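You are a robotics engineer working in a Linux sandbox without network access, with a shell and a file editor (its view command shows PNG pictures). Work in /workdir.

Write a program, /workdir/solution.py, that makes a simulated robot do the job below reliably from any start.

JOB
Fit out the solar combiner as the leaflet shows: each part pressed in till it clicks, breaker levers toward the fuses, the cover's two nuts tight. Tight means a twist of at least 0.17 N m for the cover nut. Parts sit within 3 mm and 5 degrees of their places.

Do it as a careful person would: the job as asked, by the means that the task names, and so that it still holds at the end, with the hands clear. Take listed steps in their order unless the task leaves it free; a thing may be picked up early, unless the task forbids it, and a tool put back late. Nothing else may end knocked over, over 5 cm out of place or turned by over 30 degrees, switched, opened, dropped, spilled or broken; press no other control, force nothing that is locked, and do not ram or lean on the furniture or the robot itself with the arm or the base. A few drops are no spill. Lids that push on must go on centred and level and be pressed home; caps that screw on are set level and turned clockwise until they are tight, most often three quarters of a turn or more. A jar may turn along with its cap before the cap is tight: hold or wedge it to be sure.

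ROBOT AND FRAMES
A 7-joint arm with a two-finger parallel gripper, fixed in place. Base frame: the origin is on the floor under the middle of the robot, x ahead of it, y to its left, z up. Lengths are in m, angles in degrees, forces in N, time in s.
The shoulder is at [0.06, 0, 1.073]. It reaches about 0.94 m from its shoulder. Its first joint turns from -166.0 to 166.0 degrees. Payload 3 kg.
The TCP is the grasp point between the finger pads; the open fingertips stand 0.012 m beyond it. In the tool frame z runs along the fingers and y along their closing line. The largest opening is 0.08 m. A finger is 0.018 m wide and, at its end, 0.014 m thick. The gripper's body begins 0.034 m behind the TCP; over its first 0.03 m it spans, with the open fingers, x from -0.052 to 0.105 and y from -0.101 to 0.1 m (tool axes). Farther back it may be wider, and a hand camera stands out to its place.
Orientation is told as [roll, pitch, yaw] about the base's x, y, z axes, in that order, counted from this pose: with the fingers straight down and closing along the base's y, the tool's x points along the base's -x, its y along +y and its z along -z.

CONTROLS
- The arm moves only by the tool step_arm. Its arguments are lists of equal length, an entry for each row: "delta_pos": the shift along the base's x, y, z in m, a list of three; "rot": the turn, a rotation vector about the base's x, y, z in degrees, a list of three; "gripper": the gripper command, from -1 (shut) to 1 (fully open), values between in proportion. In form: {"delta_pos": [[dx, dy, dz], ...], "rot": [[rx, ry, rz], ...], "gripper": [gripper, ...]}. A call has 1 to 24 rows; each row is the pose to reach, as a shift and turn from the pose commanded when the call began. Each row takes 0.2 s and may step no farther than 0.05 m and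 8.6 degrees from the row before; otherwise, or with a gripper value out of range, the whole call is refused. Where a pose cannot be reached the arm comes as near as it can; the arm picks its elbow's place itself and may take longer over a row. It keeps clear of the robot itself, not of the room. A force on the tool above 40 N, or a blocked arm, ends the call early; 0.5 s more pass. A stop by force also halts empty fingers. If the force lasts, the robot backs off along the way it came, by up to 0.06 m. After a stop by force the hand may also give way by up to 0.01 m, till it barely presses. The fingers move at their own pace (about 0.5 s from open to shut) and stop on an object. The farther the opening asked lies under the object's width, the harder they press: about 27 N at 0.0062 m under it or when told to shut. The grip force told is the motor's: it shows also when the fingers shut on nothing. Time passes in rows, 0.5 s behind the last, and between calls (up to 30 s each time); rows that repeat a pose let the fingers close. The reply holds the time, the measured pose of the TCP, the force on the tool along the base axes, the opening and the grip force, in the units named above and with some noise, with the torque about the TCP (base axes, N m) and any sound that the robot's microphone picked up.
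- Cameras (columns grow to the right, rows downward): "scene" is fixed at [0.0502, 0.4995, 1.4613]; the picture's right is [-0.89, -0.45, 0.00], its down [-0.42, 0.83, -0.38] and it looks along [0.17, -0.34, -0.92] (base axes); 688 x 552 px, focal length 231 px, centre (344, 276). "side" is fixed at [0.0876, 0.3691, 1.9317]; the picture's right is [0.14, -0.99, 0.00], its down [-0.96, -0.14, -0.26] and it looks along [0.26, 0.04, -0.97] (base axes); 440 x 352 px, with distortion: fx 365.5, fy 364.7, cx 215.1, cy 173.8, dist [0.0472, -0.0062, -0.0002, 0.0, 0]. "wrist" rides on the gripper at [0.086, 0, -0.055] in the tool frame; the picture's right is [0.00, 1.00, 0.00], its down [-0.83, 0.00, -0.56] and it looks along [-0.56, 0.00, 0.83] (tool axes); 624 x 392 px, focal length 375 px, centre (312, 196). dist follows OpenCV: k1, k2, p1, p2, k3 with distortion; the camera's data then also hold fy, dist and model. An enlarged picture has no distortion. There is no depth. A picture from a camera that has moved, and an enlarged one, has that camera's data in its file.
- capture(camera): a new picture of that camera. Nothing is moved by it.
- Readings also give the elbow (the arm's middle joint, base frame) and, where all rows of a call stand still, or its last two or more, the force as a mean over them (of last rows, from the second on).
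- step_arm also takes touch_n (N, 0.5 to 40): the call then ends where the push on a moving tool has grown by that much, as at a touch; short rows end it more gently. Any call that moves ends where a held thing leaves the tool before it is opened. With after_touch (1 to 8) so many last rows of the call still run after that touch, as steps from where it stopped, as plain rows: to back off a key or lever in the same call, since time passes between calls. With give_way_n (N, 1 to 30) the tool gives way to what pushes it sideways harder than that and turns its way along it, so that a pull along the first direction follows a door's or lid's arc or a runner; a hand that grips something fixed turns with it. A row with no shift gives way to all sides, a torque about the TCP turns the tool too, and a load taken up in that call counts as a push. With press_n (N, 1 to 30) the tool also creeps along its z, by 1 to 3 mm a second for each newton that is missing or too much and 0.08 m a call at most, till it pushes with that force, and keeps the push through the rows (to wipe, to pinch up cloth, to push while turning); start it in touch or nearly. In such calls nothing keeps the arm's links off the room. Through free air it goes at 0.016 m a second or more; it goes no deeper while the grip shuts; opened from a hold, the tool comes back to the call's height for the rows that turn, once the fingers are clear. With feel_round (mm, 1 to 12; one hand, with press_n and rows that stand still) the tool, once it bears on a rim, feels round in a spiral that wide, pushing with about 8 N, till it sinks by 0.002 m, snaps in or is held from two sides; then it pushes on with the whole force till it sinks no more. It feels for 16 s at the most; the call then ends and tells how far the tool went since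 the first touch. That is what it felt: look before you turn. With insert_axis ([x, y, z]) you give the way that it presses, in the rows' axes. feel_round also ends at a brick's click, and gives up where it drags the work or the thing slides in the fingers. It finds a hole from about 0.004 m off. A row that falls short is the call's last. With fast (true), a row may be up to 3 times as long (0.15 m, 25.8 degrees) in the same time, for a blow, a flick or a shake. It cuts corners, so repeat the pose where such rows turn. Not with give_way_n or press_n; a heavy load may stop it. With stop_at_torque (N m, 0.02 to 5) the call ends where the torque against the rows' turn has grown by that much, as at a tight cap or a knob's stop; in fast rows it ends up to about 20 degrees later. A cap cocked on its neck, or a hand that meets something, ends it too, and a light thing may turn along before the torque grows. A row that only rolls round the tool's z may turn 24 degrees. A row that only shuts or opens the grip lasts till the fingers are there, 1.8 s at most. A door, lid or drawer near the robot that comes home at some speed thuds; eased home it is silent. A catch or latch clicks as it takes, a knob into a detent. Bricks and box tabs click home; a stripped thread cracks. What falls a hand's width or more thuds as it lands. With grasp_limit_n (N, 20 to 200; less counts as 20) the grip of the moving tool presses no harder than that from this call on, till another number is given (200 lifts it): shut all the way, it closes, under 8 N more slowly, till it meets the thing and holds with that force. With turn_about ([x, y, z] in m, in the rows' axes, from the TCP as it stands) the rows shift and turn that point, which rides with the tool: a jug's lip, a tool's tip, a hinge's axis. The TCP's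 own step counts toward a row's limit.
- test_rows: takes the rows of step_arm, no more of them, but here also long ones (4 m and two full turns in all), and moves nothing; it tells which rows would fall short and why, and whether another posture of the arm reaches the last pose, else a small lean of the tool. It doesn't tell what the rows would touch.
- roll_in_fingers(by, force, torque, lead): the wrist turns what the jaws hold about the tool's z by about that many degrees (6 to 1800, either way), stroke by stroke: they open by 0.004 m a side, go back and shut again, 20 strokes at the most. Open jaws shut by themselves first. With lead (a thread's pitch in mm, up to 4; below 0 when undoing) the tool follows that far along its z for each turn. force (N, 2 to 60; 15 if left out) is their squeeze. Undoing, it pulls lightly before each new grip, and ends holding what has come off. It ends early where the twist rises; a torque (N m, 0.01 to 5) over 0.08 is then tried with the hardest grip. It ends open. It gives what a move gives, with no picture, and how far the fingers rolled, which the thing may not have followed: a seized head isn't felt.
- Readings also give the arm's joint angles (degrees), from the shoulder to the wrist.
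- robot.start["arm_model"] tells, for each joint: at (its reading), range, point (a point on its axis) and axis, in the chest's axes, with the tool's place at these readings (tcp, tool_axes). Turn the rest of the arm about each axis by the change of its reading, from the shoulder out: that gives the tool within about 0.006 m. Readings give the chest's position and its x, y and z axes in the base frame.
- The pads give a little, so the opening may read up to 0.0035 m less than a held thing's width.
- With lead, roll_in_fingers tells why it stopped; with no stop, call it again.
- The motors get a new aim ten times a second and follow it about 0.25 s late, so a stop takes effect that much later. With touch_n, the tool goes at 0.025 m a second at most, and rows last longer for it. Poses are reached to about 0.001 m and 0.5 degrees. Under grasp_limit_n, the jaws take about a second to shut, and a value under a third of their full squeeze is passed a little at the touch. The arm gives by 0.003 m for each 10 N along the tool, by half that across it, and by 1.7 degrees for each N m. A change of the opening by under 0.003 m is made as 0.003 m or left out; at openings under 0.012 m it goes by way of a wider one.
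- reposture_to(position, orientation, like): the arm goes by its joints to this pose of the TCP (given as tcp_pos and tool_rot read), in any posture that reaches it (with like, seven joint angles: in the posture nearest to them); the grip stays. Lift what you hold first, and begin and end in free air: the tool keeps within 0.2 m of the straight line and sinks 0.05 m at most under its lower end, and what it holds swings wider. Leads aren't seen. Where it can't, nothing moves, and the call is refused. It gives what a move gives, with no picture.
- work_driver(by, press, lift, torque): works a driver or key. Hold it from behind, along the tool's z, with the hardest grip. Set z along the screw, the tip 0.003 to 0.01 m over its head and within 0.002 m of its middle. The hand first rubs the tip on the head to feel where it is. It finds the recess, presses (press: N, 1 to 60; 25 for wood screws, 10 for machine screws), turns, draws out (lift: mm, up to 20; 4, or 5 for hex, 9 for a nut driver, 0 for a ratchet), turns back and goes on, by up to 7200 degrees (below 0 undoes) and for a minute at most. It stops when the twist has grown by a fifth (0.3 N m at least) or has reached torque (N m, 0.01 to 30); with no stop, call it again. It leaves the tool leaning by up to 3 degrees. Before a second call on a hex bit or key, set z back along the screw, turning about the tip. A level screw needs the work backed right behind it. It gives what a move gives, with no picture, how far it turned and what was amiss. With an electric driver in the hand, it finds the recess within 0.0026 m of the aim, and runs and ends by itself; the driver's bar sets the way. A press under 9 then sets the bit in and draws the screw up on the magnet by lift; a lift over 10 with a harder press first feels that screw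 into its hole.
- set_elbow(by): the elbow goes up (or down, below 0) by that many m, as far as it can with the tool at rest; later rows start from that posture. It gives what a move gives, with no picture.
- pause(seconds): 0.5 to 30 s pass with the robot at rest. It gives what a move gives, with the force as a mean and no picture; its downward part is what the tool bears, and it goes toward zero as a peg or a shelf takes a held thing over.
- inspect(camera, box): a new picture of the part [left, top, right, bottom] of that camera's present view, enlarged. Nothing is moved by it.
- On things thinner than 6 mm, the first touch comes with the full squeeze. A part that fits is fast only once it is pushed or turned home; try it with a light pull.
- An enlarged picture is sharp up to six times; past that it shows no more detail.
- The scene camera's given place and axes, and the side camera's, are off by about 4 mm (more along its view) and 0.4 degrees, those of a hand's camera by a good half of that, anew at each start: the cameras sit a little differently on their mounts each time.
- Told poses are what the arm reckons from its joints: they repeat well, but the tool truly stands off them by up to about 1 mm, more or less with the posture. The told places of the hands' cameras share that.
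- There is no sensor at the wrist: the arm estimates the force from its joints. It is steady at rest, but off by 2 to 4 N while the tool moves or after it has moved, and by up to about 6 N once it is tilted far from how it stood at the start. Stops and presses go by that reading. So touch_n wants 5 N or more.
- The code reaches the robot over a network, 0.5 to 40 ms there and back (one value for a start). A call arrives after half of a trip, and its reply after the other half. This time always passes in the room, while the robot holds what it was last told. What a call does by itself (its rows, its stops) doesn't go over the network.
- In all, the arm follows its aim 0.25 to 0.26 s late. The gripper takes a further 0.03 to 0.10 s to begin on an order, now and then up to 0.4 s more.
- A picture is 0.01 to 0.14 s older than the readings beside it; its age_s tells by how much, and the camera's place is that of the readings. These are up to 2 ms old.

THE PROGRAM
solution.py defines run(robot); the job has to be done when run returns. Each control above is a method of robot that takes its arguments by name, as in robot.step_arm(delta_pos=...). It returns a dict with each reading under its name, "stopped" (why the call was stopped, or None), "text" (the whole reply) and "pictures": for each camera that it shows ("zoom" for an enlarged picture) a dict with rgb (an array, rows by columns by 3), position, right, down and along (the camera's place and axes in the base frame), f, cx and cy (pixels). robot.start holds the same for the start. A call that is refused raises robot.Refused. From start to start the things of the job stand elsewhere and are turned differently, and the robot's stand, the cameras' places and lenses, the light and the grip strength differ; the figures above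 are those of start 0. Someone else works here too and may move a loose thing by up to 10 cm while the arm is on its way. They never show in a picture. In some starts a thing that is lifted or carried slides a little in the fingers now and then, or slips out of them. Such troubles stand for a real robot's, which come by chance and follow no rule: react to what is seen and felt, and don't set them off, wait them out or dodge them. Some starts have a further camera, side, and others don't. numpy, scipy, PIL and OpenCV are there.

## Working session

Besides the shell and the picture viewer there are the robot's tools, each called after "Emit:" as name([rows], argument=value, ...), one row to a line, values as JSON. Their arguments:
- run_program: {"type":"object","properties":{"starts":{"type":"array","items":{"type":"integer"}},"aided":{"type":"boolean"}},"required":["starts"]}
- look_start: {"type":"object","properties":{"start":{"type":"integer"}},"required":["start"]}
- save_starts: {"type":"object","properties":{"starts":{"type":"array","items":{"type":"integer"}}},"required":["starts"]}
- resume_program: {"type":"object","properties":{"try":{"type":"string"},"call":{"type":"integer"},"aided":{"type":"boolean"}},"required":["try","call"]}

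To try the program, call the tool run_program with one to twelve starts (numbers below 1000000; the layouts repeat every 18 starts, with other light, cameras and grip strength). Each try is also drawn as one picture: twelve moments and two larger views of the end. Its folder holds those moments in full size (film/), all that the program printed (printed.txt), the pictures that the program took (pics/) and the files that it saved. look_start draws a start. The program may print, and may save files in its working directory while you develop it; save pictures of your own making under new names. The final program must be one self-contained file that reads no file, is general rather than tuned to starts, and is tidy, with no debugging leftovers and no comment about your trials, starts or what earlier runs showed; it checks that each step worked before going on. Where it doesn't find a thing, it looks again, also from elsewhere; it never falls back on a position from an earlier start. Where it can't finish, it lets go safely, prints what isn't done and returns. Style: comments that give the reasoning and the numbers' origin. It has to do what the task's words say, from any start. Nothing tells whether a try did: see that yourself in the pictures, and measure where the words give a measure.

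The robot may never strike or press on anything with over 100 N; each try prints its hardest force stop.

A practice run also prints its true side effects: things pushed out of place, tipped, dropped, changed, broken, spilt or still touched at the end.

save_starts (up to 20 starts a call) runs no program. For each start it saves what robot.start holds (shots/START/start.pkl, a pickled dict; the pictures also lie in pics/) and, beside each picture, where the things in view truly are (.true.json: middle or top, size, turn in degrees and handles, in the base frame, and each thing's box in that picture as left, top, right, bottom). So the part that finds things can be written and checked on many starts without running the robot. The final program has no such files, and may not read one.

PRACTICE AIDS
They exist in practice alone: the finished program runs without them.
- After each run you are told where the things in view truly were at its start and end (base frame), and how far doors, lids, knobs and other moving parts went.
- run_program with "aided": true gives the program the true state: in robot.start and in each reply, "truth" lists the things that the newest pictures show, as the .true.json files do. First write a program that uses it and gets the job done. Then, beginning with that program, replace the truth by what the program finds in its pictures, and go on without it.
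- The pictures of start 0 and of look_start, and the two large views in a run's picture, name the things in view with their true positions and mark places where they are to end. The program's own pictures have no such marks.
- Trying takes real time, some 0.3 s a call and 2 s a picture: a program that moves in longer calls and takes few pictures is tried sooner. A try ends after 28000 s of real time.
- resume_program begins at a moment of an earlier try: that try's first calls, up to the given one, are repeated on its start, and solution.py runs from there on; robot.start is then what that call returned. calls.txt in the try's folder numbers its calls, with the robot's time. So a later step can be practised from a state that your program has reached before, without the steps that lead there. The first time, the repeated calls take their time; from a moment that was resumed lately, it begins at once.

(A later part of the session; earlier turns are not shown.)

```bash
cd /workdir && cat src/i_plan.py src/g_arm.py
```

```text
# ---------------------------------------------------------------- planning

# Leans of the hand at a pick. Close to the bench, the block beside the fingers allows 55 degrees one way and the
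# camera 35 the other way; 40 mm higher up it is 70 and 45. A lean at the pick and the opposite one at the
# set-down make the quarter turn that stands a lying part up.
LEANS = (0, -10, 10, -20, 20, -30, 30, -35, -40, 40, 50, 55, 60, 70)
SET_DOWN_LEANS = (-46, 72)
HOVER = 0.075  # far enough off for the camera to have the part in the middle of its picture
ROOM = 4 * MM  # least clearance of the hand; the fingers' places are known better, and need 1 mm
TRAVEL_ROOM = 0.018  # rows are 0.04 m apart, so nothing fits unnoticed between two of them


class Grasp:
    """grip: the part's pose in the tool frame. before: the same before the closing jaws have turned it square.

    widths: the part's between the pads, when it is square and before that.
    opening: that of the fingers on their way to it. way: the direction, in the tool frame, from which they come.
    """

    def __init__(self, grip, before, widths, opening, way, cost):
        self.grip, self.before, self.opening, self.way, self.cost = grip, before, opening, way, cost
        self.width, self.across = widths
        self.taken = grip  # the pose that measurements start from, so that their errors do not add up
        self.slid = False

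    def tool(self, at):
        return at @ inverse(self.grip)


def lean_of(tool):
    return float(np.degrees(np.arctan2(tool[2, 0], -tool[2, 2])))


def lowest(shape, at):
    return float((shape.corners @ at[2, :3]).min() + at[2, 3] - TABLE_Z)


def tool_across(point, line):
    """The pose with the pads' middle at a point, closing along a line, and as upright as that allows."""
    down = line * line[2] - UP
    down /= np.linalg.norm(down)
    return pose(point, np.c_[np.cross(line, down), line, down])


def above_bench(tool, tips, others, point):
    """Raises a grasp until the hand clears the bench and these other shapes.

    A flat thing is thus held above the point aimed at. Returns None unless the fingertips reach 4 mm past it.
    """
    while lowest(tips, tool) < point[2] - TABLE_Z - 4 * MM:
        lack = 1.3 * MM - min(lowest(tips, tool), lowest(BODY, tool) - MM, *(gap(tips, tool, *other) for other in others))
        if lack < 0:
            return tool
        tool = raised(tool, max(lack, 0.1 * MM))
    return None


class Planner:
    """Chooses grasps, resting places on the way, viewpoints and paths."""

    def __init__(self, chain, bench):
        self.chain, self.bench = chain, bench
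        # The robot's own column, which the hand must not lean into.
        self.column = (Shape([round_bar(260, (0, 1250))], solid_edges=False), shift(*chain.shoulder[:2]))
        self.ground = [apply(bench.box, corner)[:2] for corner in BOX.corners]  # points known to be on the bench
        self.barred = []  # grasps at which the fingers met something unforeseen

    def obstacles(self, besides=None):
        return self.bench.obstacles(besides) + [self.column]

    @staticmethod
    def room(tool, opening, obstacles, enough=-1.0):
        """The hand's clearance from these obstacles. Gives up once it is less than `enough`."""
        least = 1.0
        for shape, spare in ((fingers(opening), ROOM - MM), (BODY, 0.0)):
            for other in obstacles:
                least = min(least, gap(shape, tool, *other) + spare)
                if least < enough:
                    return least
        return least

    def strain(self, tool, obstacles):
        """How near the arm is to the ends of its travel (0 to 1); None if it cannot hold this pose."""
        joints = self.chain.solve(tool)
        if joints is None:
            return None
        _, points, _ = self.chain.forward(joints)
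        forearm = np.linspace(points[5], points[3], 8)  # a link about 0.06 m in radius
        if forearm[:, 2].min() < TABLE_Z + 0.08 or any(shape.distance(apply(inverse(at), forearm)).min() < 0.068
                                                      for shape, at in obstacles if shape is not self.column[0]):
            return None
        spare = np.minimum(joints - self.chain.low, self.chain.high - joints)
        return float(ramp(spare[4:].min(), 30, 5) + ramp(joints[5], 15, -5) + 2 * ramp(joints[3] - STRAIGHT_ELBOW, 30, 9))

    def rate(self, tools, width, margins, obstacles):
        """Cost and opening for passing through these poses with the fingers as open as fits; None if none does."""
        for margin in margins:
            opening, room = min(OPEN, width + 2 * margin * MM), 1.0
            for tool in tools:
                room = min(room, self.room(tool, opening, obstacles, ROOM))
                if room < ROOM:
                    break
            else:
                strains = [self.strain(tool, obstacles) for tool in (tools[0], tools[-1])]
                if None in strains:
                    return None
                return max(strains) + ramp(room, 15 * MM, ROOM) + (1 - margin / margins[0]), opening
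        return None

    def grasps(self, kind, lying, obstacles, goal, leans=SET_DOWN_LEANS, tight=False):
        """The ten best ways to take a thing, best first.

        Only those count that leave the hand's lean within `leans` once the thing lies like `goal`.
        tight: also those with little room, and with the hand turned from square, as far things may need.
        """
        obstacles = self.bench.near(lying, obstacles, 0.45)
        beneath = [other for other in obstacles if gap(kind.bulk, lying, *other) < 2 * MM]
        skews = (0, -10, 10, -20, 20, -28, 28)[:(3 if kind.round else 7) if tight else 1]
        asides = (0, -4, 4) if tight and kind.round else (0,)  # mm off its middle, to keep off a wall beside it
        ways = sorted((abs(lean) / 25 + abs(skew) / 7 + abs(aside) / 3 + (0 if kind.round else rank / 4),
                       rank, skew, aside, side, lean) for rank, skew, aside, side, lean in itertools.product(
                          range(len(kind.holds)), skews, asides, both(1), range(-45, 71, 5) if tight else LEANS))
        found = []
        for cost, rank, skew, aside, side, lean in ways:
            line, width, point = kind.holds[rank]
            # What the 18 mm wide pads have to span:
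            across = width / np.cos(np.radians(skew)) + 0.018 * abs(np.tan(np.radians(skew)))
            if abs(lying[2, :3] @ line) > 0.7 or across > OPEN - 5 * MM:
                continue
            point, tips = apply(lying, point), fingers(width + 8 * MM)
            at = pose(point) @ turn('z', skew) @ pose(-point) @ lying
            tool = tool_across(point, side * at[:3, :3] @ line) @ shift(aside * MM) @ turn('y', lean) @ shift(z=-PAD_MIDDLE)
            onward = goal @ inverse(at)
            then = onward @ tool
            if abs(then[2, 1]) > 0.3 or not leans[0] < lean_of(then) < leans[1] or self.chain.too_far(tool):
                continue
            tool = above_bench(tool, tips, beneath + [(kind.bulk, at)], point)
            if tool is not None and lowest(kind.bulk, goal) < MM:  # it is to be laid on the bench again
                then = above_bench(onward @ tool, tips, [], apply(onward, point))
                tool = None if then is None else inverse(onward) @ then
            if (tool is None or gap(BODY, tool, kind.bulk, lying) < ROOM
                    or self.room(tool, across + 5 * MM, obstacles, ROOM) < ROOM
                    or any(np.less(apart(tool, other), (6 * MM, 13)).all() for other in self.barred)):
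                continue
            for back in (1, 0, 9) if lean else (1,):  # from above, along the fingers, or between the two
                way = tool[2, :3] - back * UP
                way /= np.linalg.norm(way)
                rated = self.rate([tool @ pose(by * way) for by in (0, 0.02, 0.045, HOVER)], across,
                                  (11, 7, 4, 2.5) if tight else (11, 7, 4), obstacles)
                if rated and all(gap(fingers(rated[1]), tool @ pose(by * MM * way), kind.bulk, lying) > 1.9 * MM
                                 for by in (4, 10, 16, 24)):  # a shoulder of the thing itself may be in the way
                    found.append(Grasp(inverse(tool) @ at, inverse(tool) @ lying, (width, across), rated[1], way,
                                       cost + rated[0]))
                    break
            if len(found) == 16:
                break
        return sorted(found, key=lambda grasp: grasp.cost)[:10]

    def effort(self, thing, more=()):
        """How awkward a thing is to take, with some more obstacles about."""
        at = thing.kind.squared(thing.at)
        for tight in (False, True):
            grasps = self.grasps(thing.kind, at, self.obstacles(thing) + list(more), at, tight=tight)
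            if grasps:
                return grasps[0].cost + 2 * tight
        return np.inf

    def putting(self, grasp, goal, obstacles):
        """Cost and opening for letting go of the part at `goal`; None if the hand cannot."""
        tool = grasp.tool(goal)
        if lowest(BODY, tool) < 2 * MM or lowest(fingers(grasp.width), tool) < 0.5 * MM:
            return None
        if self.room(tool, grasp.width, obstacles, ROOM) < ROOM:
            return None
        rated = self.rate([raised(tool, by) for by in (0, 0.03, 0.07)], grasp.width, (5, 3, 1.6), obstacles)
        return rated and (rated[0] + abs(lean_of(tool)) / 25, rated[1])

    def free_spots(self, kind, near, obstacles, count=10):
        """Places to put a thing down: roomy, in easy reach, and between things that are known to be on the bench."""
        self.ground += [apply(t.at, t.kind.shape.middle)[:2] for t in self.bench.things if t.sure]
        edges = ConvexHull(self.ground).equations
        grid = np.array(list(itertools.product(range(*BENCH_X, 15), range(*BENCH_Y, 15), [5]))) * MM
        spots = apply(self.bench.box, grid)
        spots = spots[(spots[:, :2] @ edges[:, :2].T + edges[:, 2]).max(1) < -0.02]
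        room = np.min([shape.distance(apply(inverse(at), spots)) for shape, at in obstacles], axis=0)
        room -= np.hypot(*np.sort(kind.bulk.high - kind.bulk.low)[1:]) / 2
        reach = np.linalg.norm(spots[:, :2] - self.chain.shoulder[:2], axis=1)
        cost = (4 * ramp(room, 0.09, 0) + 4 * np.linalg.norm(spots - near, axis=1)
                + 3 * ramp(reach, 0.62, 0.80) + 3 * ramp(reach, 0.45, 0.30))
        chosen = []
        for k in np.argsort(cost):
            if room[k] > 5 * MM and all(np.linalg.norm(spots[k] - other) > 0.07 for other in chosen):
                chosen.append(np.r_[spots[k, :2], TABLE_Z])
                if len(chosen) == count:
                    break
        return chosen

    def lay_down(self, kind, grasp, wish):
        """Where a held part can be put on the bench, as level as may be, and best the same way up as `wish`."""
        obstacles = self.obstacles()
        spots = self.free_spots(kind, wish[:3, 3], obstacles, 4)

        def cost(lean):
            at = tool_pose((0, 0, 0), 0, lean) @ grasp.grip
            level = kind.levelled(at, 0)
            return apart(at, level)[1] / 4 + 3 * (level[2, :3] @ wish[2, :3] < 0.7)

        for lean, spot in itertools.product(sorted(range(-45, 71, 3), key=cost), spots):
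            options = []
            for yaw in range(0, 360, 30):
                goal = kind.resting(pose(axes=(tool_pose(spot, yaw, lean) @ grasp.grip)[:3, :3]), spot, 0)
                goal = raised(goal, max(0.0, MM - lowest(fingers(grasp.width), grasp.tool(goal))))
                rated = self.putting(grasp, goal, self.bench.near(goal, obstacles, 0.45))
                options += [(rated[0], goal)] if rated else []
            if options:
                return min(options, key=lambda option: option[0])[1]
        raise Trouble(f'there is no room to put the {kind.name} down')

    def next_move(self, thing, step, avoiding=None):
        """How to take a thing and where to put it: in its seat if one move can do that, else on the bench,
        standing up or lying, so that the next move or the one after it can.

        avoiding: more obstacles for the later moves. The thing then goes to another place on the bench first.
        Returns the grasp, the goal and whether that is the seat; or None.
        """
        kind, now = thing.kind, self.obstacles(thing)
        later = now + list(avoiding or ())
        seats = [raised(self.bench.box @ seat, step.short) for seat in step.seats]
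        start = kind.squared(thing.at)
        spots = self.free_spots(kind, apply(start, kind.shape.middle), later)
        ratings = {}

        def best_move(grasps, goals):
            """The cheapest grasp and goal that go together, as (cost, grasp, goal), or None."""
            best = None
            for grasp, goal in itertools.product(grasps, goals):
                if best and grasp.cost >= best[0]:
                    break
                key = tuple(np.r_[grasp.grip, goal].round(4).flat)
                if key not in ratings:
                    ratings[key] = self.putting(grasp, goal, self.bench.near(goal, now, 0.45))
                if ratings[key] and (best is None or grasp.cost + ratings[key][0] < best[0]):
                    best = (grasp.cost + ratings[key][0], grasp, goal)
            return best

        def onward(at, stops, tight=False):
            """stops: the way it is to rest at each stop."""
            obstacles = now if at is start else later
            if not stops:
                return best_move(self.grasps(kind, at, obstacles, seats[0], both(step.lean), tight), seats)
            rested = kind.resting(stops[0], (0, 0, TABLE_Z), 0)
            grasps, options, tried = self.grasps(kind, at, obstacles, rested, tight=tight), [], 0
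            for spot in spots if grasps else ():
                moves = (best_move(grasps, [kind.resting(stops[0], spot, yaw)]) for yaw in range(0, 360, 20))
                for cost, grasp, goal in sorted(filter(None, moves), key=lambda move: move[0]):
                    remainder, tried = onward(kind.squared(kind.levelled(goal, TABLE_Z)), stops[1:]), tried + 1
                    if remainder:
                        options.append((cost + remainder[0], grasp, goal))
                    if len(options) == (6 if at is start else 1):
                        break
                if options or tried > 60:
                    break
            return min(options, key=lambda move: move[0], default=None)

        same = pose(axes=kind.levelled(start, 0)[:3, :3])
        routes = [(), (same,)][avoiding is not None:]
        if kind.name == 'comb bar':  # it cannot stand on its pins
            routes += [(ON_BACK,)]
        elif kind.round and same[2, 2] < 0.9:  # too low for a full quarter turn; it tips the last 15 degrees by itself
            routes = [(turn('x', -15),), (same, turn('x', -15))]
            if same[2, 2] < -0.9:
                routes = [(turn('x', -105) @ turn('z', spin), turn('x', -15)) for spin in range(0, 180, 30)]
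        elif same[2, 2] < -0.9:
            routes = [(rest, UPRIGHT) for rest in (ON_LEFT, ON_RIGHT, ON_BACK)]
        elif same[2, 2] < 0.9:
            routes = [(UPRIGHT,), (same, UPRIGHT)]
        for tight, stops in itertools.product((False, True), routes):
            move = onward(start, stops, tight)
            if move:
                return move[1], move[2], not stops
        return None

    def viewpoint(self, target, distance, prefer):
        """A pose within reach from which the camera sees `target` from well above. prefer: rates the camera's place."""
        bearing, obstacles, options = heading(target - self.chain.shoulder), self.obstacles(), []
        for lean, swing in itertools.product((24, 12, 0, -12, -24), range(-90, 181, 30)):
            tool = Arm.viewpoint(target, bearing + swing, distance, lean)
            cost = abs(lean - 18) / 30 + abs(swing) / 150 - prefer((tool @ CAMERA)[:3, 3])
            options.append((cost, tool))
        for _, tool in sorted(options, key=lambda option: option[0]):
            if self.room(tool, OPEN, obstacles) > 0.02 and self.strain(tool, obstacles) is not None:
                return tool
        return None

    def path(self, start, goal, opening, load=None, via=None):
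        """A swing round the shoulder that rises over what is in the way. load: (shape, grip). via: a pose on the way.

        A load is carried no higher than need be. The empty hand keeps above the tallest loose thing,
        since it is also used to look for things whose places are not known.
        """
        obstacles = self.obstacles()
        floor = 0.01 if load or np.linalg.norm((start - goal)[:2, 3]) < 0.06 else 0.09

        def free_height(tool):
            while tool[2, 3] < TABLE_Z + 0.42:
                shapes = [(BODY, tool), (fingers(opening), tool)] + ([(load[0], tool @ load[1])] if load else [])
                room = min(min(lowest(*own) - floor, *(gap(*own, *other) for other in obstacles)) for own in shapes)
                if room > TRAVEL_ROOM:
                    break
                tool = raised(tool, max(TRAVEL_ROOM - room, 6 * MM))
            return tool[2, 3]

        direct = self.chain.arc(start, goal)
        middle = direct[len(direct) // 2]
        out = shift(*self.chain.shoulder[:2], middle[2, 3]) @ turn('z', self.chain.bearing(middle))
        # Where the arm cannot follow the direct way, it goes by way of an upright hand in easy reach.
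        vias = [tool_pose((out @ shift(reach))[:3, 3], tool_yaw(middle)) for reach in (0.65, 0.55)]
        for stop in ([] if via is None else [via]) + [None] + vias:
            swing = [start] + (direct if stop is None else self.chain.arc(start, stop) + self.chain.arc(stop, goal))
            heights = np.pad([free_height(p) for p in swing], 1, mode='edge')
            heights = np.max([heights[:-2], heights[1:-1], heights[2:]], axis=0)
            heights = np.minimum(np.maximum.accumulate(heights), np.maximum.accumulate(heights[::-1])[::-1])
            corners = [start] + [at_height(p, z) for p, z in zip(swing, heights)] + [goal]
            if all(self.chain.solve(p, spare=2.0) is not None for p in corners[2:-2:2]):
                break
        return [p for a, b in zip(corners, corners[1:]) if not np.allclose(a, b, atol=1e-4)
                for p in Arm.line(a, b, 0.045, 8)] + [goal]


# ---------------------------------------------------------------- the arm

OPEN = 0.080
CAMERA = pose((0.086, 0, -0.055), np.array([[0, 1, 0], [-0.8267, 0, -0.5627], [-0.5627, 0, 0.8267]]).T)
WRIST_SIZE = np.array([624.0, 392.0])
WRIST_FOCUS = 375.0


PAD_MIDDLE, FINGERTIP = 3 * MM, 12 * MM  # beyond the TCP


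@functools.lru_cache(None)
def _fingers(opening_mm):
    solids = []
    for side in both(1):
        def span(a, b):
            return sorted((side * (opening_mm / 2 + a), side * (opening_mm / 2 + b)))
        solids += [block(both(9), span(0, 14.5), (-6, 12)),  # pad, slanting shank and root
                   joined(block(both(9.5), span(7, 15), (-6, -5)), block(both(10.5), span(16, 26), (-24, -23))),
                   block(both(10.5), span(10, 26), (-35, -23))]
    return Shape(solids, solid_edges=False)


def fingers(opening):
    return _fingers(round(opening / MM))


# The rest of the hand in the tool frame: palm, housing, a block on one side, the camera and its bracket, the wrist.
BODY = Shape([block(both(19), both(101), (-64, -34)), block(both(32), both(104), (-104, -60)),
              block((-52, -19), both(16), (-81, -45)), block((72, 105), both(14), (-85, -48)),
              block((19, 72), both(14), (-85, -55)), block(both(35), (-80, 103), (-140, -104)),
              round_bar(96, (-270, -104))], solid_edges=False)


class Arm:
    """Moves, grips and pictures, in terms of poses."""

    def __init__(self, robot):
        self.robot, self.chain = robot, Chain(robot.start)
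        self.opening, self.mount, self.grey = OPEN, np.eye(4), None
        self.clicked, self.holding = False, False
        self.note(robot.start)

    def listen(self, reply):
        self.clicked |= bool(re.search('heard:.*(snap|click)', reply.get('text', '')))

    def note(self, reply):
        axes = Rotation.from_euler('xyz', reply['tool_rot'], degrees=True).as_matrix()
        self.pose = self.commanded = pose(reply['tcp_pos'], axes) @ FINGERS_DOWN
        self.width, self.joints = reply['width'], np.array(reply['joint angles'])
        self.listen(reply)
        if self.holding and (self.width < 3 * MM or 'left the tool' in (reply['stopped'] or '')):
            self.holding = False
            raise Trouble('the part slipped out of the fingers')
        return reply

    def follow(self, poses, **options):
        """Runs rows through these poses. Returns whether a stop that the options ask for ended them.

        Rows count from the pose last commanded. Taking the measured pose for it also takes out
        the arm's standing error; only where the hand presses on something do the two differ by more.
        """
        while poses:
            rows = poses[:20]  # these turn by less than half a turn
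            try:
                reply = self.note(self.robot.step_arm(
                    delta_pos=[(p[:3, 3] - self.commanded[:3, 3]).tolist() for p in rows],
                    rot=[turn_between(self.commanded, p).tolist() for p in rows],
                    gripper=[2 * self.opening / OPEN - 1] * len(rows), **options))
            except self.robot.Refused as refusal:
                raise Trouble(f'a move was refused: {refusal}') from None
            if reply['stopped'] and not options:
                raise Trouble(reply['stopped'])
            if reply['stopped'] or 'press_n' in options:
                return bool(reply['stopped'])
            short = re.search(r'out of reach\D*(\d+)', reply['text'])
            done = int(short[1]) if short else len(rows)
            distance, angle = apart(self.pose, rows[done - 1])
            if not short and 2 * MM < distance < 0.02:
                self.commanded = pose(rows[-1][:3, 3], self.pose[:3, :3])
            poses = poses[done:]
            if short and poses and distance < 0.015 and angle < 4:  # it only grazes the end of its reach on the way
                self.raise_elbow()
                poses = self.line(self.pose, poses[0]) + poses[1:]
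            elif not options and (distance > 8 * MM or angle > 2):
                raise Trouble(f'the hand stopped {distance / MM:.0f} mm and {angle:.0f} degrees short')
        return False

    @staticmethod
    def line(start, goal, step=0.04, turn_step=7.0):
        distance, angle = apart(start, goal)
        count = max(1, int(np.ceil(max(distance / step, angle / turn_step))))
        v = np.radians(turn_between(start, goal))
        return [pose(start[:3, 3] + (goal[:3, 3] - start[:3, 3]) * k / count,
                     Rotation.from_rotvec(v * k / count).as_matrix() @ start[:3, :3]) for k in range(1, count + 1)]

    def move(self, goal, step=0.04, turn_step=7.0, **options):
        """A straight move, `step` m in each 0.2 s."""
        return self.follow(self.line(self.pose, goal, step, turn_step), **options)

    def settle(self, goal):
        """Moves to a pose and takes out what is left of the error; the joints alone reach it to about 1 mm."""
        for _ in range(4):
            self.move(goal, 0.01)
            distance, angle = apart(self.pose, goal)
            if distance < 0.35 * MM and angle < 0.3:
                break

    def rise(self, by):
        """Moves straight up, or as near to that as the arm's reach allows."""
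        goal = raised(self.pose, by)
        inward = (self.chain.shoulder - goal[:3, 3]) * (1, 1, 0)
        goals = [pose(share * inward) @ goal for share in np.linspace(0, 0.1, 11)]
        self.move(next((p for p in goals if self.chain.solve(p, spare=2.0) is not None), goal), 0.015)

    def raise_elbow(self):
        """Left to itself the elbow drifts sideways, which shortens the reach and lowers the forearm."""
        _, points, _ = self.chain.forward(self.joints)
        elbow, wrist = points[[3, 5], :2] - self.chain.shoulder[:2]
        if abs(np.linalg.det([elbow, wrist])) > 0.09 * np.linalg.norm(wrist):
            self.note(self.robot.set_elbow(by=0.15))

    def reposture(self, goal):
        """Goes to a pose in free air by the joints, into the posture that the plans count on."""
        orientation = Rotation.from_matrix((goal @ FINGERS_DOWN)[:3, :3]).as_euler('xyz', degrees=True)
        try:
            self.note(self.robot.reposture_to(position=goal[:3, 3].tolist(), orientation=orientation.tolist(),
                                              like=self.chain.solve(goal).tolist()))
        except self.robot.Refused as refusal:
            raise Trouble(f'a change of posture was refused: {refusal}') from None

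    def set_opening(self, width):
        if apart(self.pose, self.commanded)[0] > 2 * MM:  # ease off first, or the freed hand would spring forward
            self.follow([self.pose] * 2)
        self.opening, self.holding = float(np.clip(width, 0, OPEN)), False
        try:
            self.follow([self.pose])
        except Trouble:  # one finger may meet the thing before the other, hard enough for a stop
            self.follow([self.pose])

    def picture(self, points=None, margin=0.01):
        """A hand-camera picture; with points, enlarged to just take them in."""
        zoom = None
        if points is not None:
            local = apply(inverse(self.pose @ CAMERA @ self.mount), points)
            pixels = local[:, :2] / np.maximum(local[:, 2:], 0.02) * WRIST_FOCUS + WRIST_SIZE / 2
            edge = margin * WRIST_FOCUS / max(local[:, 2].mean(), 0.02)
            low, high = np.clip(pixels.min(0) - edge, 0, WRIST_SIZE), np.clip(pixels.max(0) + edge, 0, WRIST_SIZE)
            share = max(((high - low) / WRIST_SIZE).max(), 1 / 5)
            if share < 0.85:
                low = np.clip((low + high - share * WRIST_SIZE) / 2, 0, (1 - share) * WRIST_SIZE)
                zoom = np.r_[low, np.minimum(low + share * WRIST_SIZE, WRIST_SIZE)].tolist()
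        reply = self.robot.inspect(camera='wrist', box=zoom) if zoom else self.robot.capture(camera='wrist')
        self.listen(reply)
        return Picture(next(iter(reply['pictures'].values())), self.mount, self.grey, [(fingers(self.width), self.pose)])

    @staticmethod
    def viewpoint(target, yaw, distance, lean):
        """The tool pose from which the camera has `target` in the middle of its picture."""
        camera = tool_pose((0, 0, 0), yaw, lean) @ CAMERA
        return tool_pose(np.asarray(target) - camera[:3, 3] - distance * camera[:3, 2], yaw, lean)
```

```bash
cd /workdir && cat src/d_models.py src/h_bench.py
```

```text
# ---------------------------------------------------------------- the kit
# All sizes were measured in calibrated close-up pictures.
# The box's frame: origin on the bench under its middle, x toward the breakers, y to the rear.

FLOOR = 16.3  # the floor of the pockets, which is also the level of the colour marks
POCKET_Y, CLIP_Y = 40.0, -52.0
PLUG_POCKETS = (('red plug', -67.0), ('green plug', -45.5), ('red plug', -24.0))
BREAKER_POCKETS = (24.0, 45.5, 67.0)
FUSE_CLIPS = (('blue fuse', -48.0), ('yellow fuse', -16.0), ('yellow fuse', 16.0), ('blue fuse', 48.0))
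POSTS = (-103.0, 103.0)
POST_TOP, STUD_TOP, RIM_TOP = 95.5, 106.0, 33.0


def both(half):
    return -half, half


def _box():
    marks = [(x, CLIP_Y, 12.2, 24.2, kind.split()[0]) for kind, x in FUSE_CLIPS]
    marks += [(x, 8, 16.2, 10.2, kind.split()[0]) for kind, x in PLUG_POCKETS]
    pockets = [x for _, x in PLUG_POCKETS] + list(BREAKER_POCKETS)
    marks += [(x, POCKET_Y + dy, 6.2, 8.2, 'copper') for x in pockets for dy in both(13)]
    prints = [patch((x - w / 2, x + w / 2), (y - d / 2, y + d / 2), FLOOR, colour) for x, y, w, d, colour in marks]
    solids = [block(both(124), span, (0, RIM_TOP)) for span in ((-101, -93), (93, 101))]
    solids += [block(span, both(101), (0, RIM_TOP)) for span in ((-124, -116), (116, 124))]
    solids += [block(both(136), both(12), (0, 5)), block(both(60), (-113, -100), (0, 24))]  # fixing tabs, cable glands
    solids += [round_bar(16, (0, POST_TOP), centre=(x, 0)) for x in POSTS]
    solids += [round_bar(6, (POST_TOP, STUD_TOP), centre=(x, 0)) for x in POSTS]
    for centre, half in ((-45.5, 23), (45.5, 39.5)):  # the pockets' walls
        y, z = (POCKET_Y - half - 1.5, POCKET_Y + half + 1.5), (0, FLOOR + 11)
        solids += [block((x - 1.5, x + 1.5), y, z) for x in centre + 21.5 * np.arange(-1.5, 2)]
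        solids += [block((centre - 33, centre + 33), (e - 1, e + 1), z) for e in (POCKET_Y - half, POCKET_Y + half)]
    for side in both(1):  # the clips' leaves and end stops
        y = sorted(CLIP_Y + side * np.array([15, 26]))
        solids += [block((x + dx - 1.5, x + dx + 1.5), y, (FLOOR, FLOOR + 19), 'copper')
                   for _, x in FUSE_CLIPS for dx in both(8.5)]
        solids += [block(both(56), sorted(CLIP_Y + side * np.array([26.5, 29])), (FLOOR, FLOOR + 17), 'copper')]
    solids += [block(both(82), (-3, 83), (0, FLOOR - 0.5)), block(both(64), (-82, -22), (0, FLOOR - 0.5))]
    solids += [block(both(116), both(93), (0, 6))]
    return Shape(solids, prints, solid_edges=False)


BOX = _box()


class Kind:
    """A sort of loose thing. All its measures are given in mm.

    sign: the colour that gives it away, about how wide that patch is and where its middle lies.
    rests: the ways it can lie, likeliest first, each with the turn about the vertical after which it looks the same.
    holds: the line along which the fingers close, the width there and where the pads' middle goes; best first.
    top: where the shut fingers can push it down, and the line along which they then lie side by side.
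    bulk: the room that it takes up, where that is more than what shows in pictures.
    glint: a sign for use inside the box, where its own would not stand out.
    """

    def __init__(self, name, shape, sign, rests, holds=(), top=None, bulk=None, glint=None):
        self.name, self.shape, self.bulk = name, shape, bulk or shape
        self.sign, self.sign_at = (sign[0], sign[1] * MM), np.array(sign[2]) * MM
        colour, width, point = glint or sign
        self.glint, self.glint_at = (colour, width * MM), np.array(point) * MM
        self.rests, self.round = rests, rests[0][1] == 0
        self.holds = [(np.array(line), width * MM, np.array(point) * MM) for line, width, point in holds]
        self.top = top and (np.array(top[0]) * MM, top[1])

    def tumbles(self):
        """Ways it may come to lie after a fall, like `rests`: first the usual ones, then slanting ones, then all others."""
        downs = [v for v in itertools.product((-1, -0.4, 0, 0.4, 1), repeat=3) if np.abs(v).max() == 1]
        downs = np.array(downs) / np.linalg.norm(downs, axis=1)[:, None]
        off = np.max([downs @ rest[2, :3] for rest, _ in self.rests], axis=0)
        tilts = [(pose(axes=Rotation.align_vectors([UP], [v])[0].as_matrix()), 360) for v in downs]
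        return [self.rests] + [[t for t, near in zip(tilts, off) if low < near <= high] for low, high in ((0.8, 0.99), (0.3, 0.8))]

    def resting(self, rest, position, yaw):
        """The pose in which it lies with its middle above `position`."""
        at = turn('z', yaw) @ rest
        middle = apply(at, self.shape.middle)
        return pose(np.asarray(position) - (middle[0], middle[1], apply(at, self.bulk.corners)[:, 2].min())) @ at

    def levelled(self, at, floor):
        """The pose next to `at` in which one of its axes is vertical and it stands on the floor."""
        axis = at[:3, np.abs(at[2, :3]).argmax()]
        rest = twist(np.r_[0, 0, 0, np.cross(axis * np.sign(axis[2]), UP)]) @ pose(axes=at[:3, :3])
        return self.resting(rest, (*apply(at, self.shape.middle)[:2], floor), 0)

    def squared(self, at):
        """The same without a change in height, and only if it is nearly level; small tilts are errors of the fit."""
        if self.round and abs(at[2, 2]) < 0.99:  # any side of a nut may count as its back, any of a fuse as its top
            at = at @ turn('z', heading(-at[2]) - 90)
        if self.name.endswith('fuse'):
            at = at @ turn('y', heading(at[2, [2, 0]]))
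        level = self.levelled(at, 0)
        level = raised(level, (apply(at, self.shape.middle) - apply(level, self.shape.middle))[2])
        return level if apart(level, at)[1] < 6 else at

    def unspun(self, at, before):
        """A round thing's turn about its own axis does not show, so it is kept as it was."""
        return at @ turn('z', -heading((inverse(before) @ at)[:2, 0])) if self.round else at


X, Y, Z = np.eye(3)
UPRIGHT, UPSIDE_DOWN = np.eye(4), turn('y', 180)
ON_LEFT, ON_RIGHT, ON_BACK = turn('y', -90), turn('y', 90), turn('x', -90)


def _plug(colour):
    shape = Shape([block(both(9), both(22.5), (0, 54), colour, (1.4, 1.0))])
    rests = [(ON_LEFT, 180), (UPRIGHT, 180), (ON_BACK, 180)]
    holds = [(Y, 45, (0, 0, z)) for z in (43, 27, 11)] + [(Z, 54, (0, y, 27)) for y in (0, -12, 12)]
    holds += [(X, 18, (0, y, z)) for y, z in ((0, 43), (-12, 27), (12, 27), (0, 11))]
    holds += [(Y, 45, (0, 0, z)) for z in (50, 4)]  # by its very end, at the end of the arm's reach
    return Kind(colour + ' plug', shape, (colour, 22, (0, 0, 27)), rests, holds, ((0, 0, 54), Y))


def _fuse(colour):
    solids = [round_bar(14, both(16), colour, axis='y')]
    solids += [round_bar(14.1, span, 'plain', axis='y') for span in ((-25.4, -16), (16, 25.4))]
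    holds = [(X, 14, (0, y, 3)) for y in (0, -14, 14, -25, 25)] + [(Y, 51, (x, 0, 3)) for x in (0, -6, 6)]
    return Kind(colour + ' fuse', Shape(solids), (colour, 7, (0, 0, 0)), [(UPRIGHT, 180)], holds, ((0, 0, 7), Y))


def _breaker():  # the lever is on its -y side, the hole for the comb on its +y side
    solids = [block(both(9), both(39), (0, 44.5), 'pale', (1.8, 0)), block(both(9), both(22.5), (44.5, 67), 'pale'),
              block(both(5.8), (-16.3, -7.2), (67, 74), 'blue', (0, 0.6))]
    rests = [(UPRIGHT, 360), (ON_LEFT, 360), (ON_RIGHT, 360)]
    holds = [(Y, 45, (0, 0, 58)), (Y, 45, (0, 0, 63)), (X, 18, (0, 0, 57)), (Z, 67, (0, 9, 33))]
    holds += [(Z, 44.5, (0, y, 22)) for y in both(33)]
    shape = Shape(solids, [disc(6.5, 0, 31, 44.5)])
    return Kind('breaker', shape, ('blue', 7, (0, -12, 71)), rests, holds, ((0, 9, 67), Y))


def _comb():
    solids = [block(both(28.8), both(6), (10, 23.3), 'dark'), block(both(9.75), both(5.9), (23.3, 43), 'dark')]
    solids += [round_bar(4, (0.5, 10), centre=(x, 0)) for x in (-21.5, 0, 21.5)]
    stripes = [patch(both(27.5), y, (11.5, 15.9), 'copper', (0, np.sign(y), 0)) for y in both(6)]
    holds = [(X, 19.5, (0, 0, 41)), (X, 19.5, (0, 0, 35)), (X, 58, (0, 0, 17)), (Z, 43, (0, 0, 21.5)), (Y, 12, (0, 0, 33))]
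    shape = Shape(solids, stripes, 2.0)
    return Kind('comb bar', shape, ('dark', 12, (0, 0, 25)), [(ON_BACK, 360)], holds, ((0, 0, 43), X),
                glint=('copper', 5, (0, 0, 14)))


def _nut():
    shape = Shape([round_bar(14.7, (0, 9.3), 'dark'), round_bar(21.8, (9.3, 23.8), 'dark')])
    holds = [(turn('z', angle)[:3, 0], 22, (0, 0, 17)) for angle in range(0, 180, 30)]
    return Kind('cover nut', shape, ('dark', 12, (0, 0, 15)), [(UPRIGHT, 0), (UPSIDE_DOWN, 0), (ON_BACK, 360)], holds)


def _guard():
    solids = [block(both(68.8), both(33), (0, 33.4), 'orange'), block(both(24.5), both(5), (33.4, 51.8), 'orange')]
    holds = [(X, 49, (0, 0, 44)), (X, 49, (0, 0, 48)), (Y, 10, (0, 0, 44))] + [(Y, 66, (x, 0, 25)) for x in both(50)]
    shape = Shape(solids, spacing=4)
    return Kind('fuse guard', shape, ('orange', 60, (0, 0, 30)), [(UPRIGHT, 180)], holds, ((0, 0, 52), X))


def _cover():  # only its handle shows well
    handle = block(both(49.8), both(15), (74, 94.5))
    shape = Shape([handle], [patch(both(45), both(14.5), 94.5, 'yellow')], 3)
    bulk = Shape([handle, block(both(124), both(101), (0, 75))], solid_edges=False)
    return Kind('clear cover', shape, ('yellow', 36, (0, 0, 94.5)), [(UPRIGHT, 180)], [(Y, 30, (0, 0, 86))], bulk=bulk)


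def _board():  # two tall ribs at one end; those between the fuses are low
    ribs = [block((x - 4, x + 4), both(29), (BOARD_TOP, 19)) for x in (76, 90)]
    shape = Shape([block(both(110), both(32), (0, BOARD_TOP), 'wood')], spacing=4)
    bulk = Shape([block(both(110), both(32), (0, 11))] + ribs, solid_edges=False)
    return Kind('fuse board', shape, ('wood', 90, (50, 0, BOARD_TOP)), [(UPRIGHT, 360)], bulk=bulk)


BOARD_TOP = 8.0
KINDS = {kind.name: kind for kind in (_guard(), _cover(), _board(), _plug('red'), _plug('green'),
                                      _fuse('blue'), _fuse('yellow'), _breaker(), _nut(), _comb())}

# The leaflet leans back from its lower edge; in its frame y runs up the sheet and z stands out of it.
LEAFLET = Shape([block(both(210), (0, 328), (-6, 0))], solid_edges=False)
LEAFLET_LEAN = turn('x', 54)


class Step:
    """One part and its place in the box (mm).

    entry: how far above its seat it first meets the box. spins: the turns at which it fits.
    inside: the height above its seat under which it is known to have gone in. push: the force (N) to put it in with.
    short: how far above its seat the fingers must let go, to push it home from above afterwards.
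    lean: how far the hand may lean meanwhile.
    """

    def __init__(self, name, place, entry, inside, push=26, spins=(0, 180), short=0.0, lean=25):
        self.kind, self.push, self.lean = KINDS[name], push, lean
        self.entry, self.inside, self.short = entry * MM, inside * MM, short * MM
        self.seats = [pose(np.array(place) * MM) @ turn('z', spin) for spin in spins]


STEPS = ([Step(name, (x, POCKET_Y, FLOOR), 12, 5) for name, x in PLUG_POCKETS]
         + [Step('breaker', (x, POCKET_Y, FLOOR - 0.3), 12, 5, spins=(0,)) for x in BREAKER_POCKETS]
         + [Step('comb bar', (BREAKER_POCKETS[1], POCKET_Y + 31, FLOOR + 34.2), 10, 7.5, push=8, short=5.5, lean=46)]
         + [Step(name, (x, CLIP_Y, FLOOR + 10.3), 16, 4) for name, x in FUSE_CLIPS]
         + [Step('fuse guard', (0, CLIP_Y, 5.7), 30, 4), Step('clear cover', (0, 0, 26.4), 9, 3, push=15)]
         + [Step('cover nut', (x, 0, 101), 10, 12, push=7, spins=range(0, 360, 30), lean=2) for x in POSTS])


# ---------------------------------------------------------------- what is where

# The bench in the box's frame (mm), a little generously; a wall stands past its right end and its rear.
BENCH_X, BENCH_Y = both(610), (-280, 450)
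WALLS = Shape([block((620, 700), both(900), (0, 900)), block(both(900), (450, 530), (0, 900))], solid_edges=False)
GONE, LIKELY, CLEAR, SURE = 0.15, 0.35, 0.54, 0.62  # true things mostly score 0.55 to 0.8, shadows and wrong kinds less
CONFIRMED = 0.45  # the score that a part needs in a close picture before it is taken
WHOLE = 0.85  # the share of its edges from which on a thing counts as fully in view


class Thing:
    """A loose thing. `score` tells how well the pictures bore it out."""

    def __init__(self, kind, at, score):
        self.kind, self.at, self.score = kind, at, score
        self.top_known = 'plug' not in kind.name  # a plug's outline is the same either way up
        self.placed = False  # whether the robot put it there
        self.propped = False  # whether it was found to lie on something other than the bench or the board
        self.view = None  # the last close picture of it
        self.trusted = False  # whether it has ever shown clearly; deep shade may hide it later

    @property
    def sure(self):
        return self.score > (CONFIRMED if self.placed or self.propped else SURE)

    @property
    def middle(self):
        return apply(self.at, self.kind.shape.middle)


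class Bench:
    """The box, the leaflet, the loose things and the parts already fitted."""

    def __init__(self, box):
        self.box, self.leaflet = box, None
        self.things, self.fitted = [], []

    def is_loose(self, kind):
        return not kind.holds or any(step.kind is kind for step in STEPS[len(self.fitted):])

    def fixtures(self):
        return [(BOX, self.box)] + ([(LEAFLET, self.leaflet)] if self.leaflet is not None else [])

    def obstacles(self, besides=None):
        others = [(t.kind.bulk, t.at) for t in self.things + self.fitted if t is not besides]
        return self.fixtures() + [(WALLS, self.box)] + others

    def blockers(self, besides=None):
        """What may hide something. The board is too low for that, and the fuses lie on it."""
        return self.fixtures() + [(t.kind.shape, t.at) for t in self.things + self.fitted
                                  if t is not besides and t.kind.name != 'fuse board']

    def near(self, at, shapes, within=0.2):
        return [(shape, where) for shape, where in shapes
                if np.linalg.norm(apply(where, shape.middle) - at[:3, 3]) < shape.radius + within]

    def floor_at(self, point, kind):
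        """The height of what a thing would lie on there, or None off the bench and in the box."""
        x, y, _ = apply(inverse(self.box), point) / MM
        if not (BENCH_X[0] < x < BENCH_X[1] and BENCH_Y[0] < y < BENCH_Y[1]) or (abs(x) < 126 and abs(y) < 103):
            return None
        for thing in self.things:
            local = apply(inverse(thing.at), point)
            if thing.kind.name == 'fuse board' and kind.shape.radius < 0.05 and (np.abs(local[:2]) < thing.kind.shape.high[:2]).all():
                return TABLE_Z + BOARD_TOP * MM
        return TABLE_Z

    def measure(self, kind, at, pictures, besides=None, reach=3.0, freedom=ON_BENCH, least=0.55):
        """Fits a thing in the pictures that show most of it. Returns its pose and score, or None if none shows `least`."""
        blockers = self.near(at, self.blockers(besides))
        shares = [p.share_seen(kind.shape, at, blockers) for p in pictures]
        if max(shares) < (WHOLE if kind.name == 'fuse board' else least):  # its ribs look like its ends
            return None
        pictures = [p for p, share in zip(pictures, shares) if share >= min(least, 0.55)]
        found, quality = fit(kind.shape, at, pictures, freedom, reach, blockers=blockers)
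        at = kind.unspun(found, at)
        colour = max(float(p.colour_match(kind.shape, at, blockers=blockers)[0]) for p in pictures)
        # Print and glare take up some of every colour. A part of an outline is easier to match than the whole.
        return at, quality * min(1.0, colour / 0.65) * min(1.0, max(shares) + 1 - WHOLE)

    def remeasure(self, thing, pictures, least=0.55):
        kind = thing.kind
        at = thing.at if thing.propped else kind.levelled(thing.at, self.floor_at(thing.middle, kind) or TABLE_Z)
        return self.measure(kind, at, pictures, thing, least=least)

    def is_propped(self, thing, picture):
        """Checks from two sides that a thing lies as high and as level as was thought. If not, corrects its pose."""
        pictures, sight = [thing.view, picture], thing.view.eye - thing.middle
        usual = self.remeasure(thing, pictures)
        if usual is None or usual[1] > 0.7:
            return False
        finds = (self.measure(thing.kind, pose(sight / sight[2] * up * MM) @ thing.at, pictures, thing, 3.0, TUMBLED)
                 for up in (-8, 0, 8, 16))
        at, score = max(filter(None, finds), key=lambda found: found[1], default=usual)
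        off = np.abs(apply(at - usual[0], thing.kind.shape.corners)[:, 2]).max()
        say('two views', round(usual[1], 2), round(score, 2), round(off / MM, 1))  # dev
        if score < max(CONFIRMED, usual[1] + 0.1) or off < 3 * MM:
            return False
        thing.at, thing.score, thing.propped = at, score, True
        return True

    def explain(self, sign, picture, pixel, pictures):
        """The thing that best explains a patch of colour, or None. Each kind's usual way of lying is tried first."""
        kinds = [kind for kind in KINDS.values() if kind.sign == sign and self.is_loose(kind)]
        ways = [(k, kind, *rest) for kind in kinds for k, rest in enumerate(kind.rests)]
        best = None
        for _, kind, rest, period in sorted(ways, key=lambda way: way[0]):
            sign_z = apply(kind.resting(rest, (0, 0, 0), 0), kind.sign_at)[2]
            floor = self.floor_at(picture.point_at(pixel, TABLE_Z + sign_z), kind)
            if floor is None:
                continue
            spot = picture.point_at(pixel, floor + sign_z)
            step = min(12.0, np.degrees(5 * MM / kind.shape.radius))  # the ends are then 2.5 mm off at most
            poses = [kind.resting(rest, (0, 0, 0), yaw) for yaw in np.arange(0, period or 1, step)]
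            poses = [pose(spot - apply(at, kind.sign_at)) @ at for at in poses]
            for at in picture.likeliest(kind.shape, poses, np.clip(sign[1], 12 * MM, 30 * MM), sign[0]):
                found = self.measure(kind, at, pictures, reach=2.0)
                if found and (best is None or found[1] > best.score):
                    best = Thing(kind, *found)
            if best and best.score > SURE:
                break
        return best

    def search(self, sign, picture, pictures):
        """Explains one picture's patches of a colour. Doubtful finds from other pictures are tried afresh."""
        known = [t for t in self.things if t.sure and (t.kind.sign == sign or t.kind.name != 'fuse board')]
        known = self.fixtures() + [(t.kind.shape, t.at) for t in known + self.fitted]
        tried, pixels = [], picture.patches(*sign, known)
        while len(tried) < 20:
            pixels = [p for p in pixels if all(np.abs(p - other).max() > 4 for other in tried)]
            if not pixels:
                break
            tried.append(pixels[0])
            thing = self.explain(sign, picture, pixels[0], pictures)
            if thing and thing.score > LIKELY:
                self.add(thing)
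                known.append((thing.kind.shape, thing.at))
                pixels = picture.patches(*sign, known)  # the rest of the patch may be a neighbour of the same colour

    def blobs(self, kind, pictures, place):
        """Points near a place at which all these views show a kind's colour, where nothing known has it."""
        across, up = np.arange(-0.15, 0.15, 0.004), TABLE_Z + np.arange(0.004, 0.16, 0.004)
        grid = np.stack(np.meshgrid(place[0] + across, place[1] + across, up), -1).reshape(len(across), -1, 3)
        inside = self.fixtures() + [(t.kind.shape, t.at) for t in self.fitted]
        loose = [(t.kind.shape, t.at) for t in self.things if t.sure and t.kind.name != 'fuse board']
        votes = 0
        for p in pictures:
            _, height, _ = p.spread_out(*kind.glint, p.outside(inside, kind.glint[0]) * p.outside(loose))
            pixels = p.project(grid)
            votes = votes + np.sqrt(p.sample(pixels, height).clip(0) / 2) * p.shows(pixels) / len(pictures)
        grid, votes, found = grid.reshape(-1, 3), votes.ravel(), []
        for thing in self.fitted:
            if thing.kind.bulk is not thing.kind.shape:  # nothing falls through the clear cover
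                votes = votes * (thing.kind.bulk.distance(apply(inverse(thing.at), grid)) > 0)
        while votes.max() > 0.3 and len(found) < 5:
            found.append(grid[votes.argmax()])
            votes = votes * (np.linalg.norm((grid - found[-1]) * (1, 1, 0.4), axis=1) > 0.012 + kind.glint[1])
        return found

    def hunt(self, kind, pictures, spots):
        """Searches views from several sides for a thing that lies in any way on anything, its colour at one of these spots."""
        step = min(12.0, np.degrees(6 * MM / kind.shape.radius))
        taken = self.fixtures() + [(t.kind.shape, t.at) for t in self.fitted + self.things if t.sure]
        best = None
        for tilts, spot in itertools.product(kind.tumbles(), spots):
            blockers = self.near(pose(spot), self.blockers())
            around = spot + np.array(list(itertools.product(both(6 * MM), both(6 * MM), [5 * MM])))
            picture = max(pictures, key=lambda p: p.unblocked(around, blockers).mean() + p.scale(spot) * 1e-5)
            for tilt, period in tilts:
                poses = [pose(spot) @ turn('z', yaw) @ tilt @ pose(-kind.glint_at) for yaw in np.arange(0, period or 1, step)]
                for at in picture.likeliest(kind.shape, poses, 12 * MM, kind.sign[0])[:2]:
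                    found = self.measure(kind, at, pictures, reach=4.5, freedom=TUMBLED)
                    thing = found and Thing(kind, *found)
                    if thing and (best is None or thing.score > best.score) and thing.middle[2] > TABLE_Z + 3 * MM and all(
                            shape.distance(apply(inverse(where), [thing.middle])) > 3 * MM for shape, where in taken):
                        best = thing
            if best and best.score > SURE - 0.04:  # parts of it are mostly hidden or in deep shade
                break
        return best

    def lacking(self, kind):
        """How many more parts of a kind there have to be than have been fitted or have shown clearly."""
        return ([step.kind for step in STEPS[len(self.fitted):]].count(kind)
                - sum(t.kind is kind and t.score > CLEAR for t in self.things))

    def update(self, pictures):
        """Colour by colour: checks the known things against whole pictures, then looks for what else they show."""
        for sign in dict.fromkeys(kind.sign for kind in KINDS.values() if self.is_loose(kind)):
            doubtful = []
            for thing in [t for t in self.things if t.kind.sign == sign]:
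                found = self.remeasure(thing, pictures, WHOLE)
                if found:
                    thing.trusted |= thing.score > CLEAR
                    thing.at, thing.score = found[0] if found[1] > CONFIRMED else thing.at, found[1]
                    if not thing.sure:  # it may have been moved, or be something else
                        self.things.remove(thing)
                        doubtful.append(thing)
            for picture in pictures:
                self.search(sign, picture, pictures)
            for thing in doubtful:
                if thing.score > (GONE if thing.trusted else LIKELY):
                    self.add(thing)
        # Where all parts of a kind are accounted for, a faint further one is a shadow.
        self.things = [t for t in self.things if t.score > CONFIRMED or not t.kind.holds or self.lacking(t.kind) > 0]

    def add(self, thing):
        """Takes a new find in, unless its place is taken. Dark finds are often shadows, so they give way to all."""
        def overlaps(shape, at):
            return gap(thing.kind.bulk, thing.at, shape, at) < -5 * MM

        there = [t for t in self.things if overlaps(t.kind.bulk, t.at)]
        rivals = [t for t in there if t.kind.sign == thing.kind.sign]
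        if thing.kind.sign[0] == 'dark' and there != rivals or any(overlaps(*f) for f in self.fixtures()):
            return
        if all(t.score < thing.score for t in rivals):
            self.things = [t for t in self.things if t not in rivals] + [thing]
```

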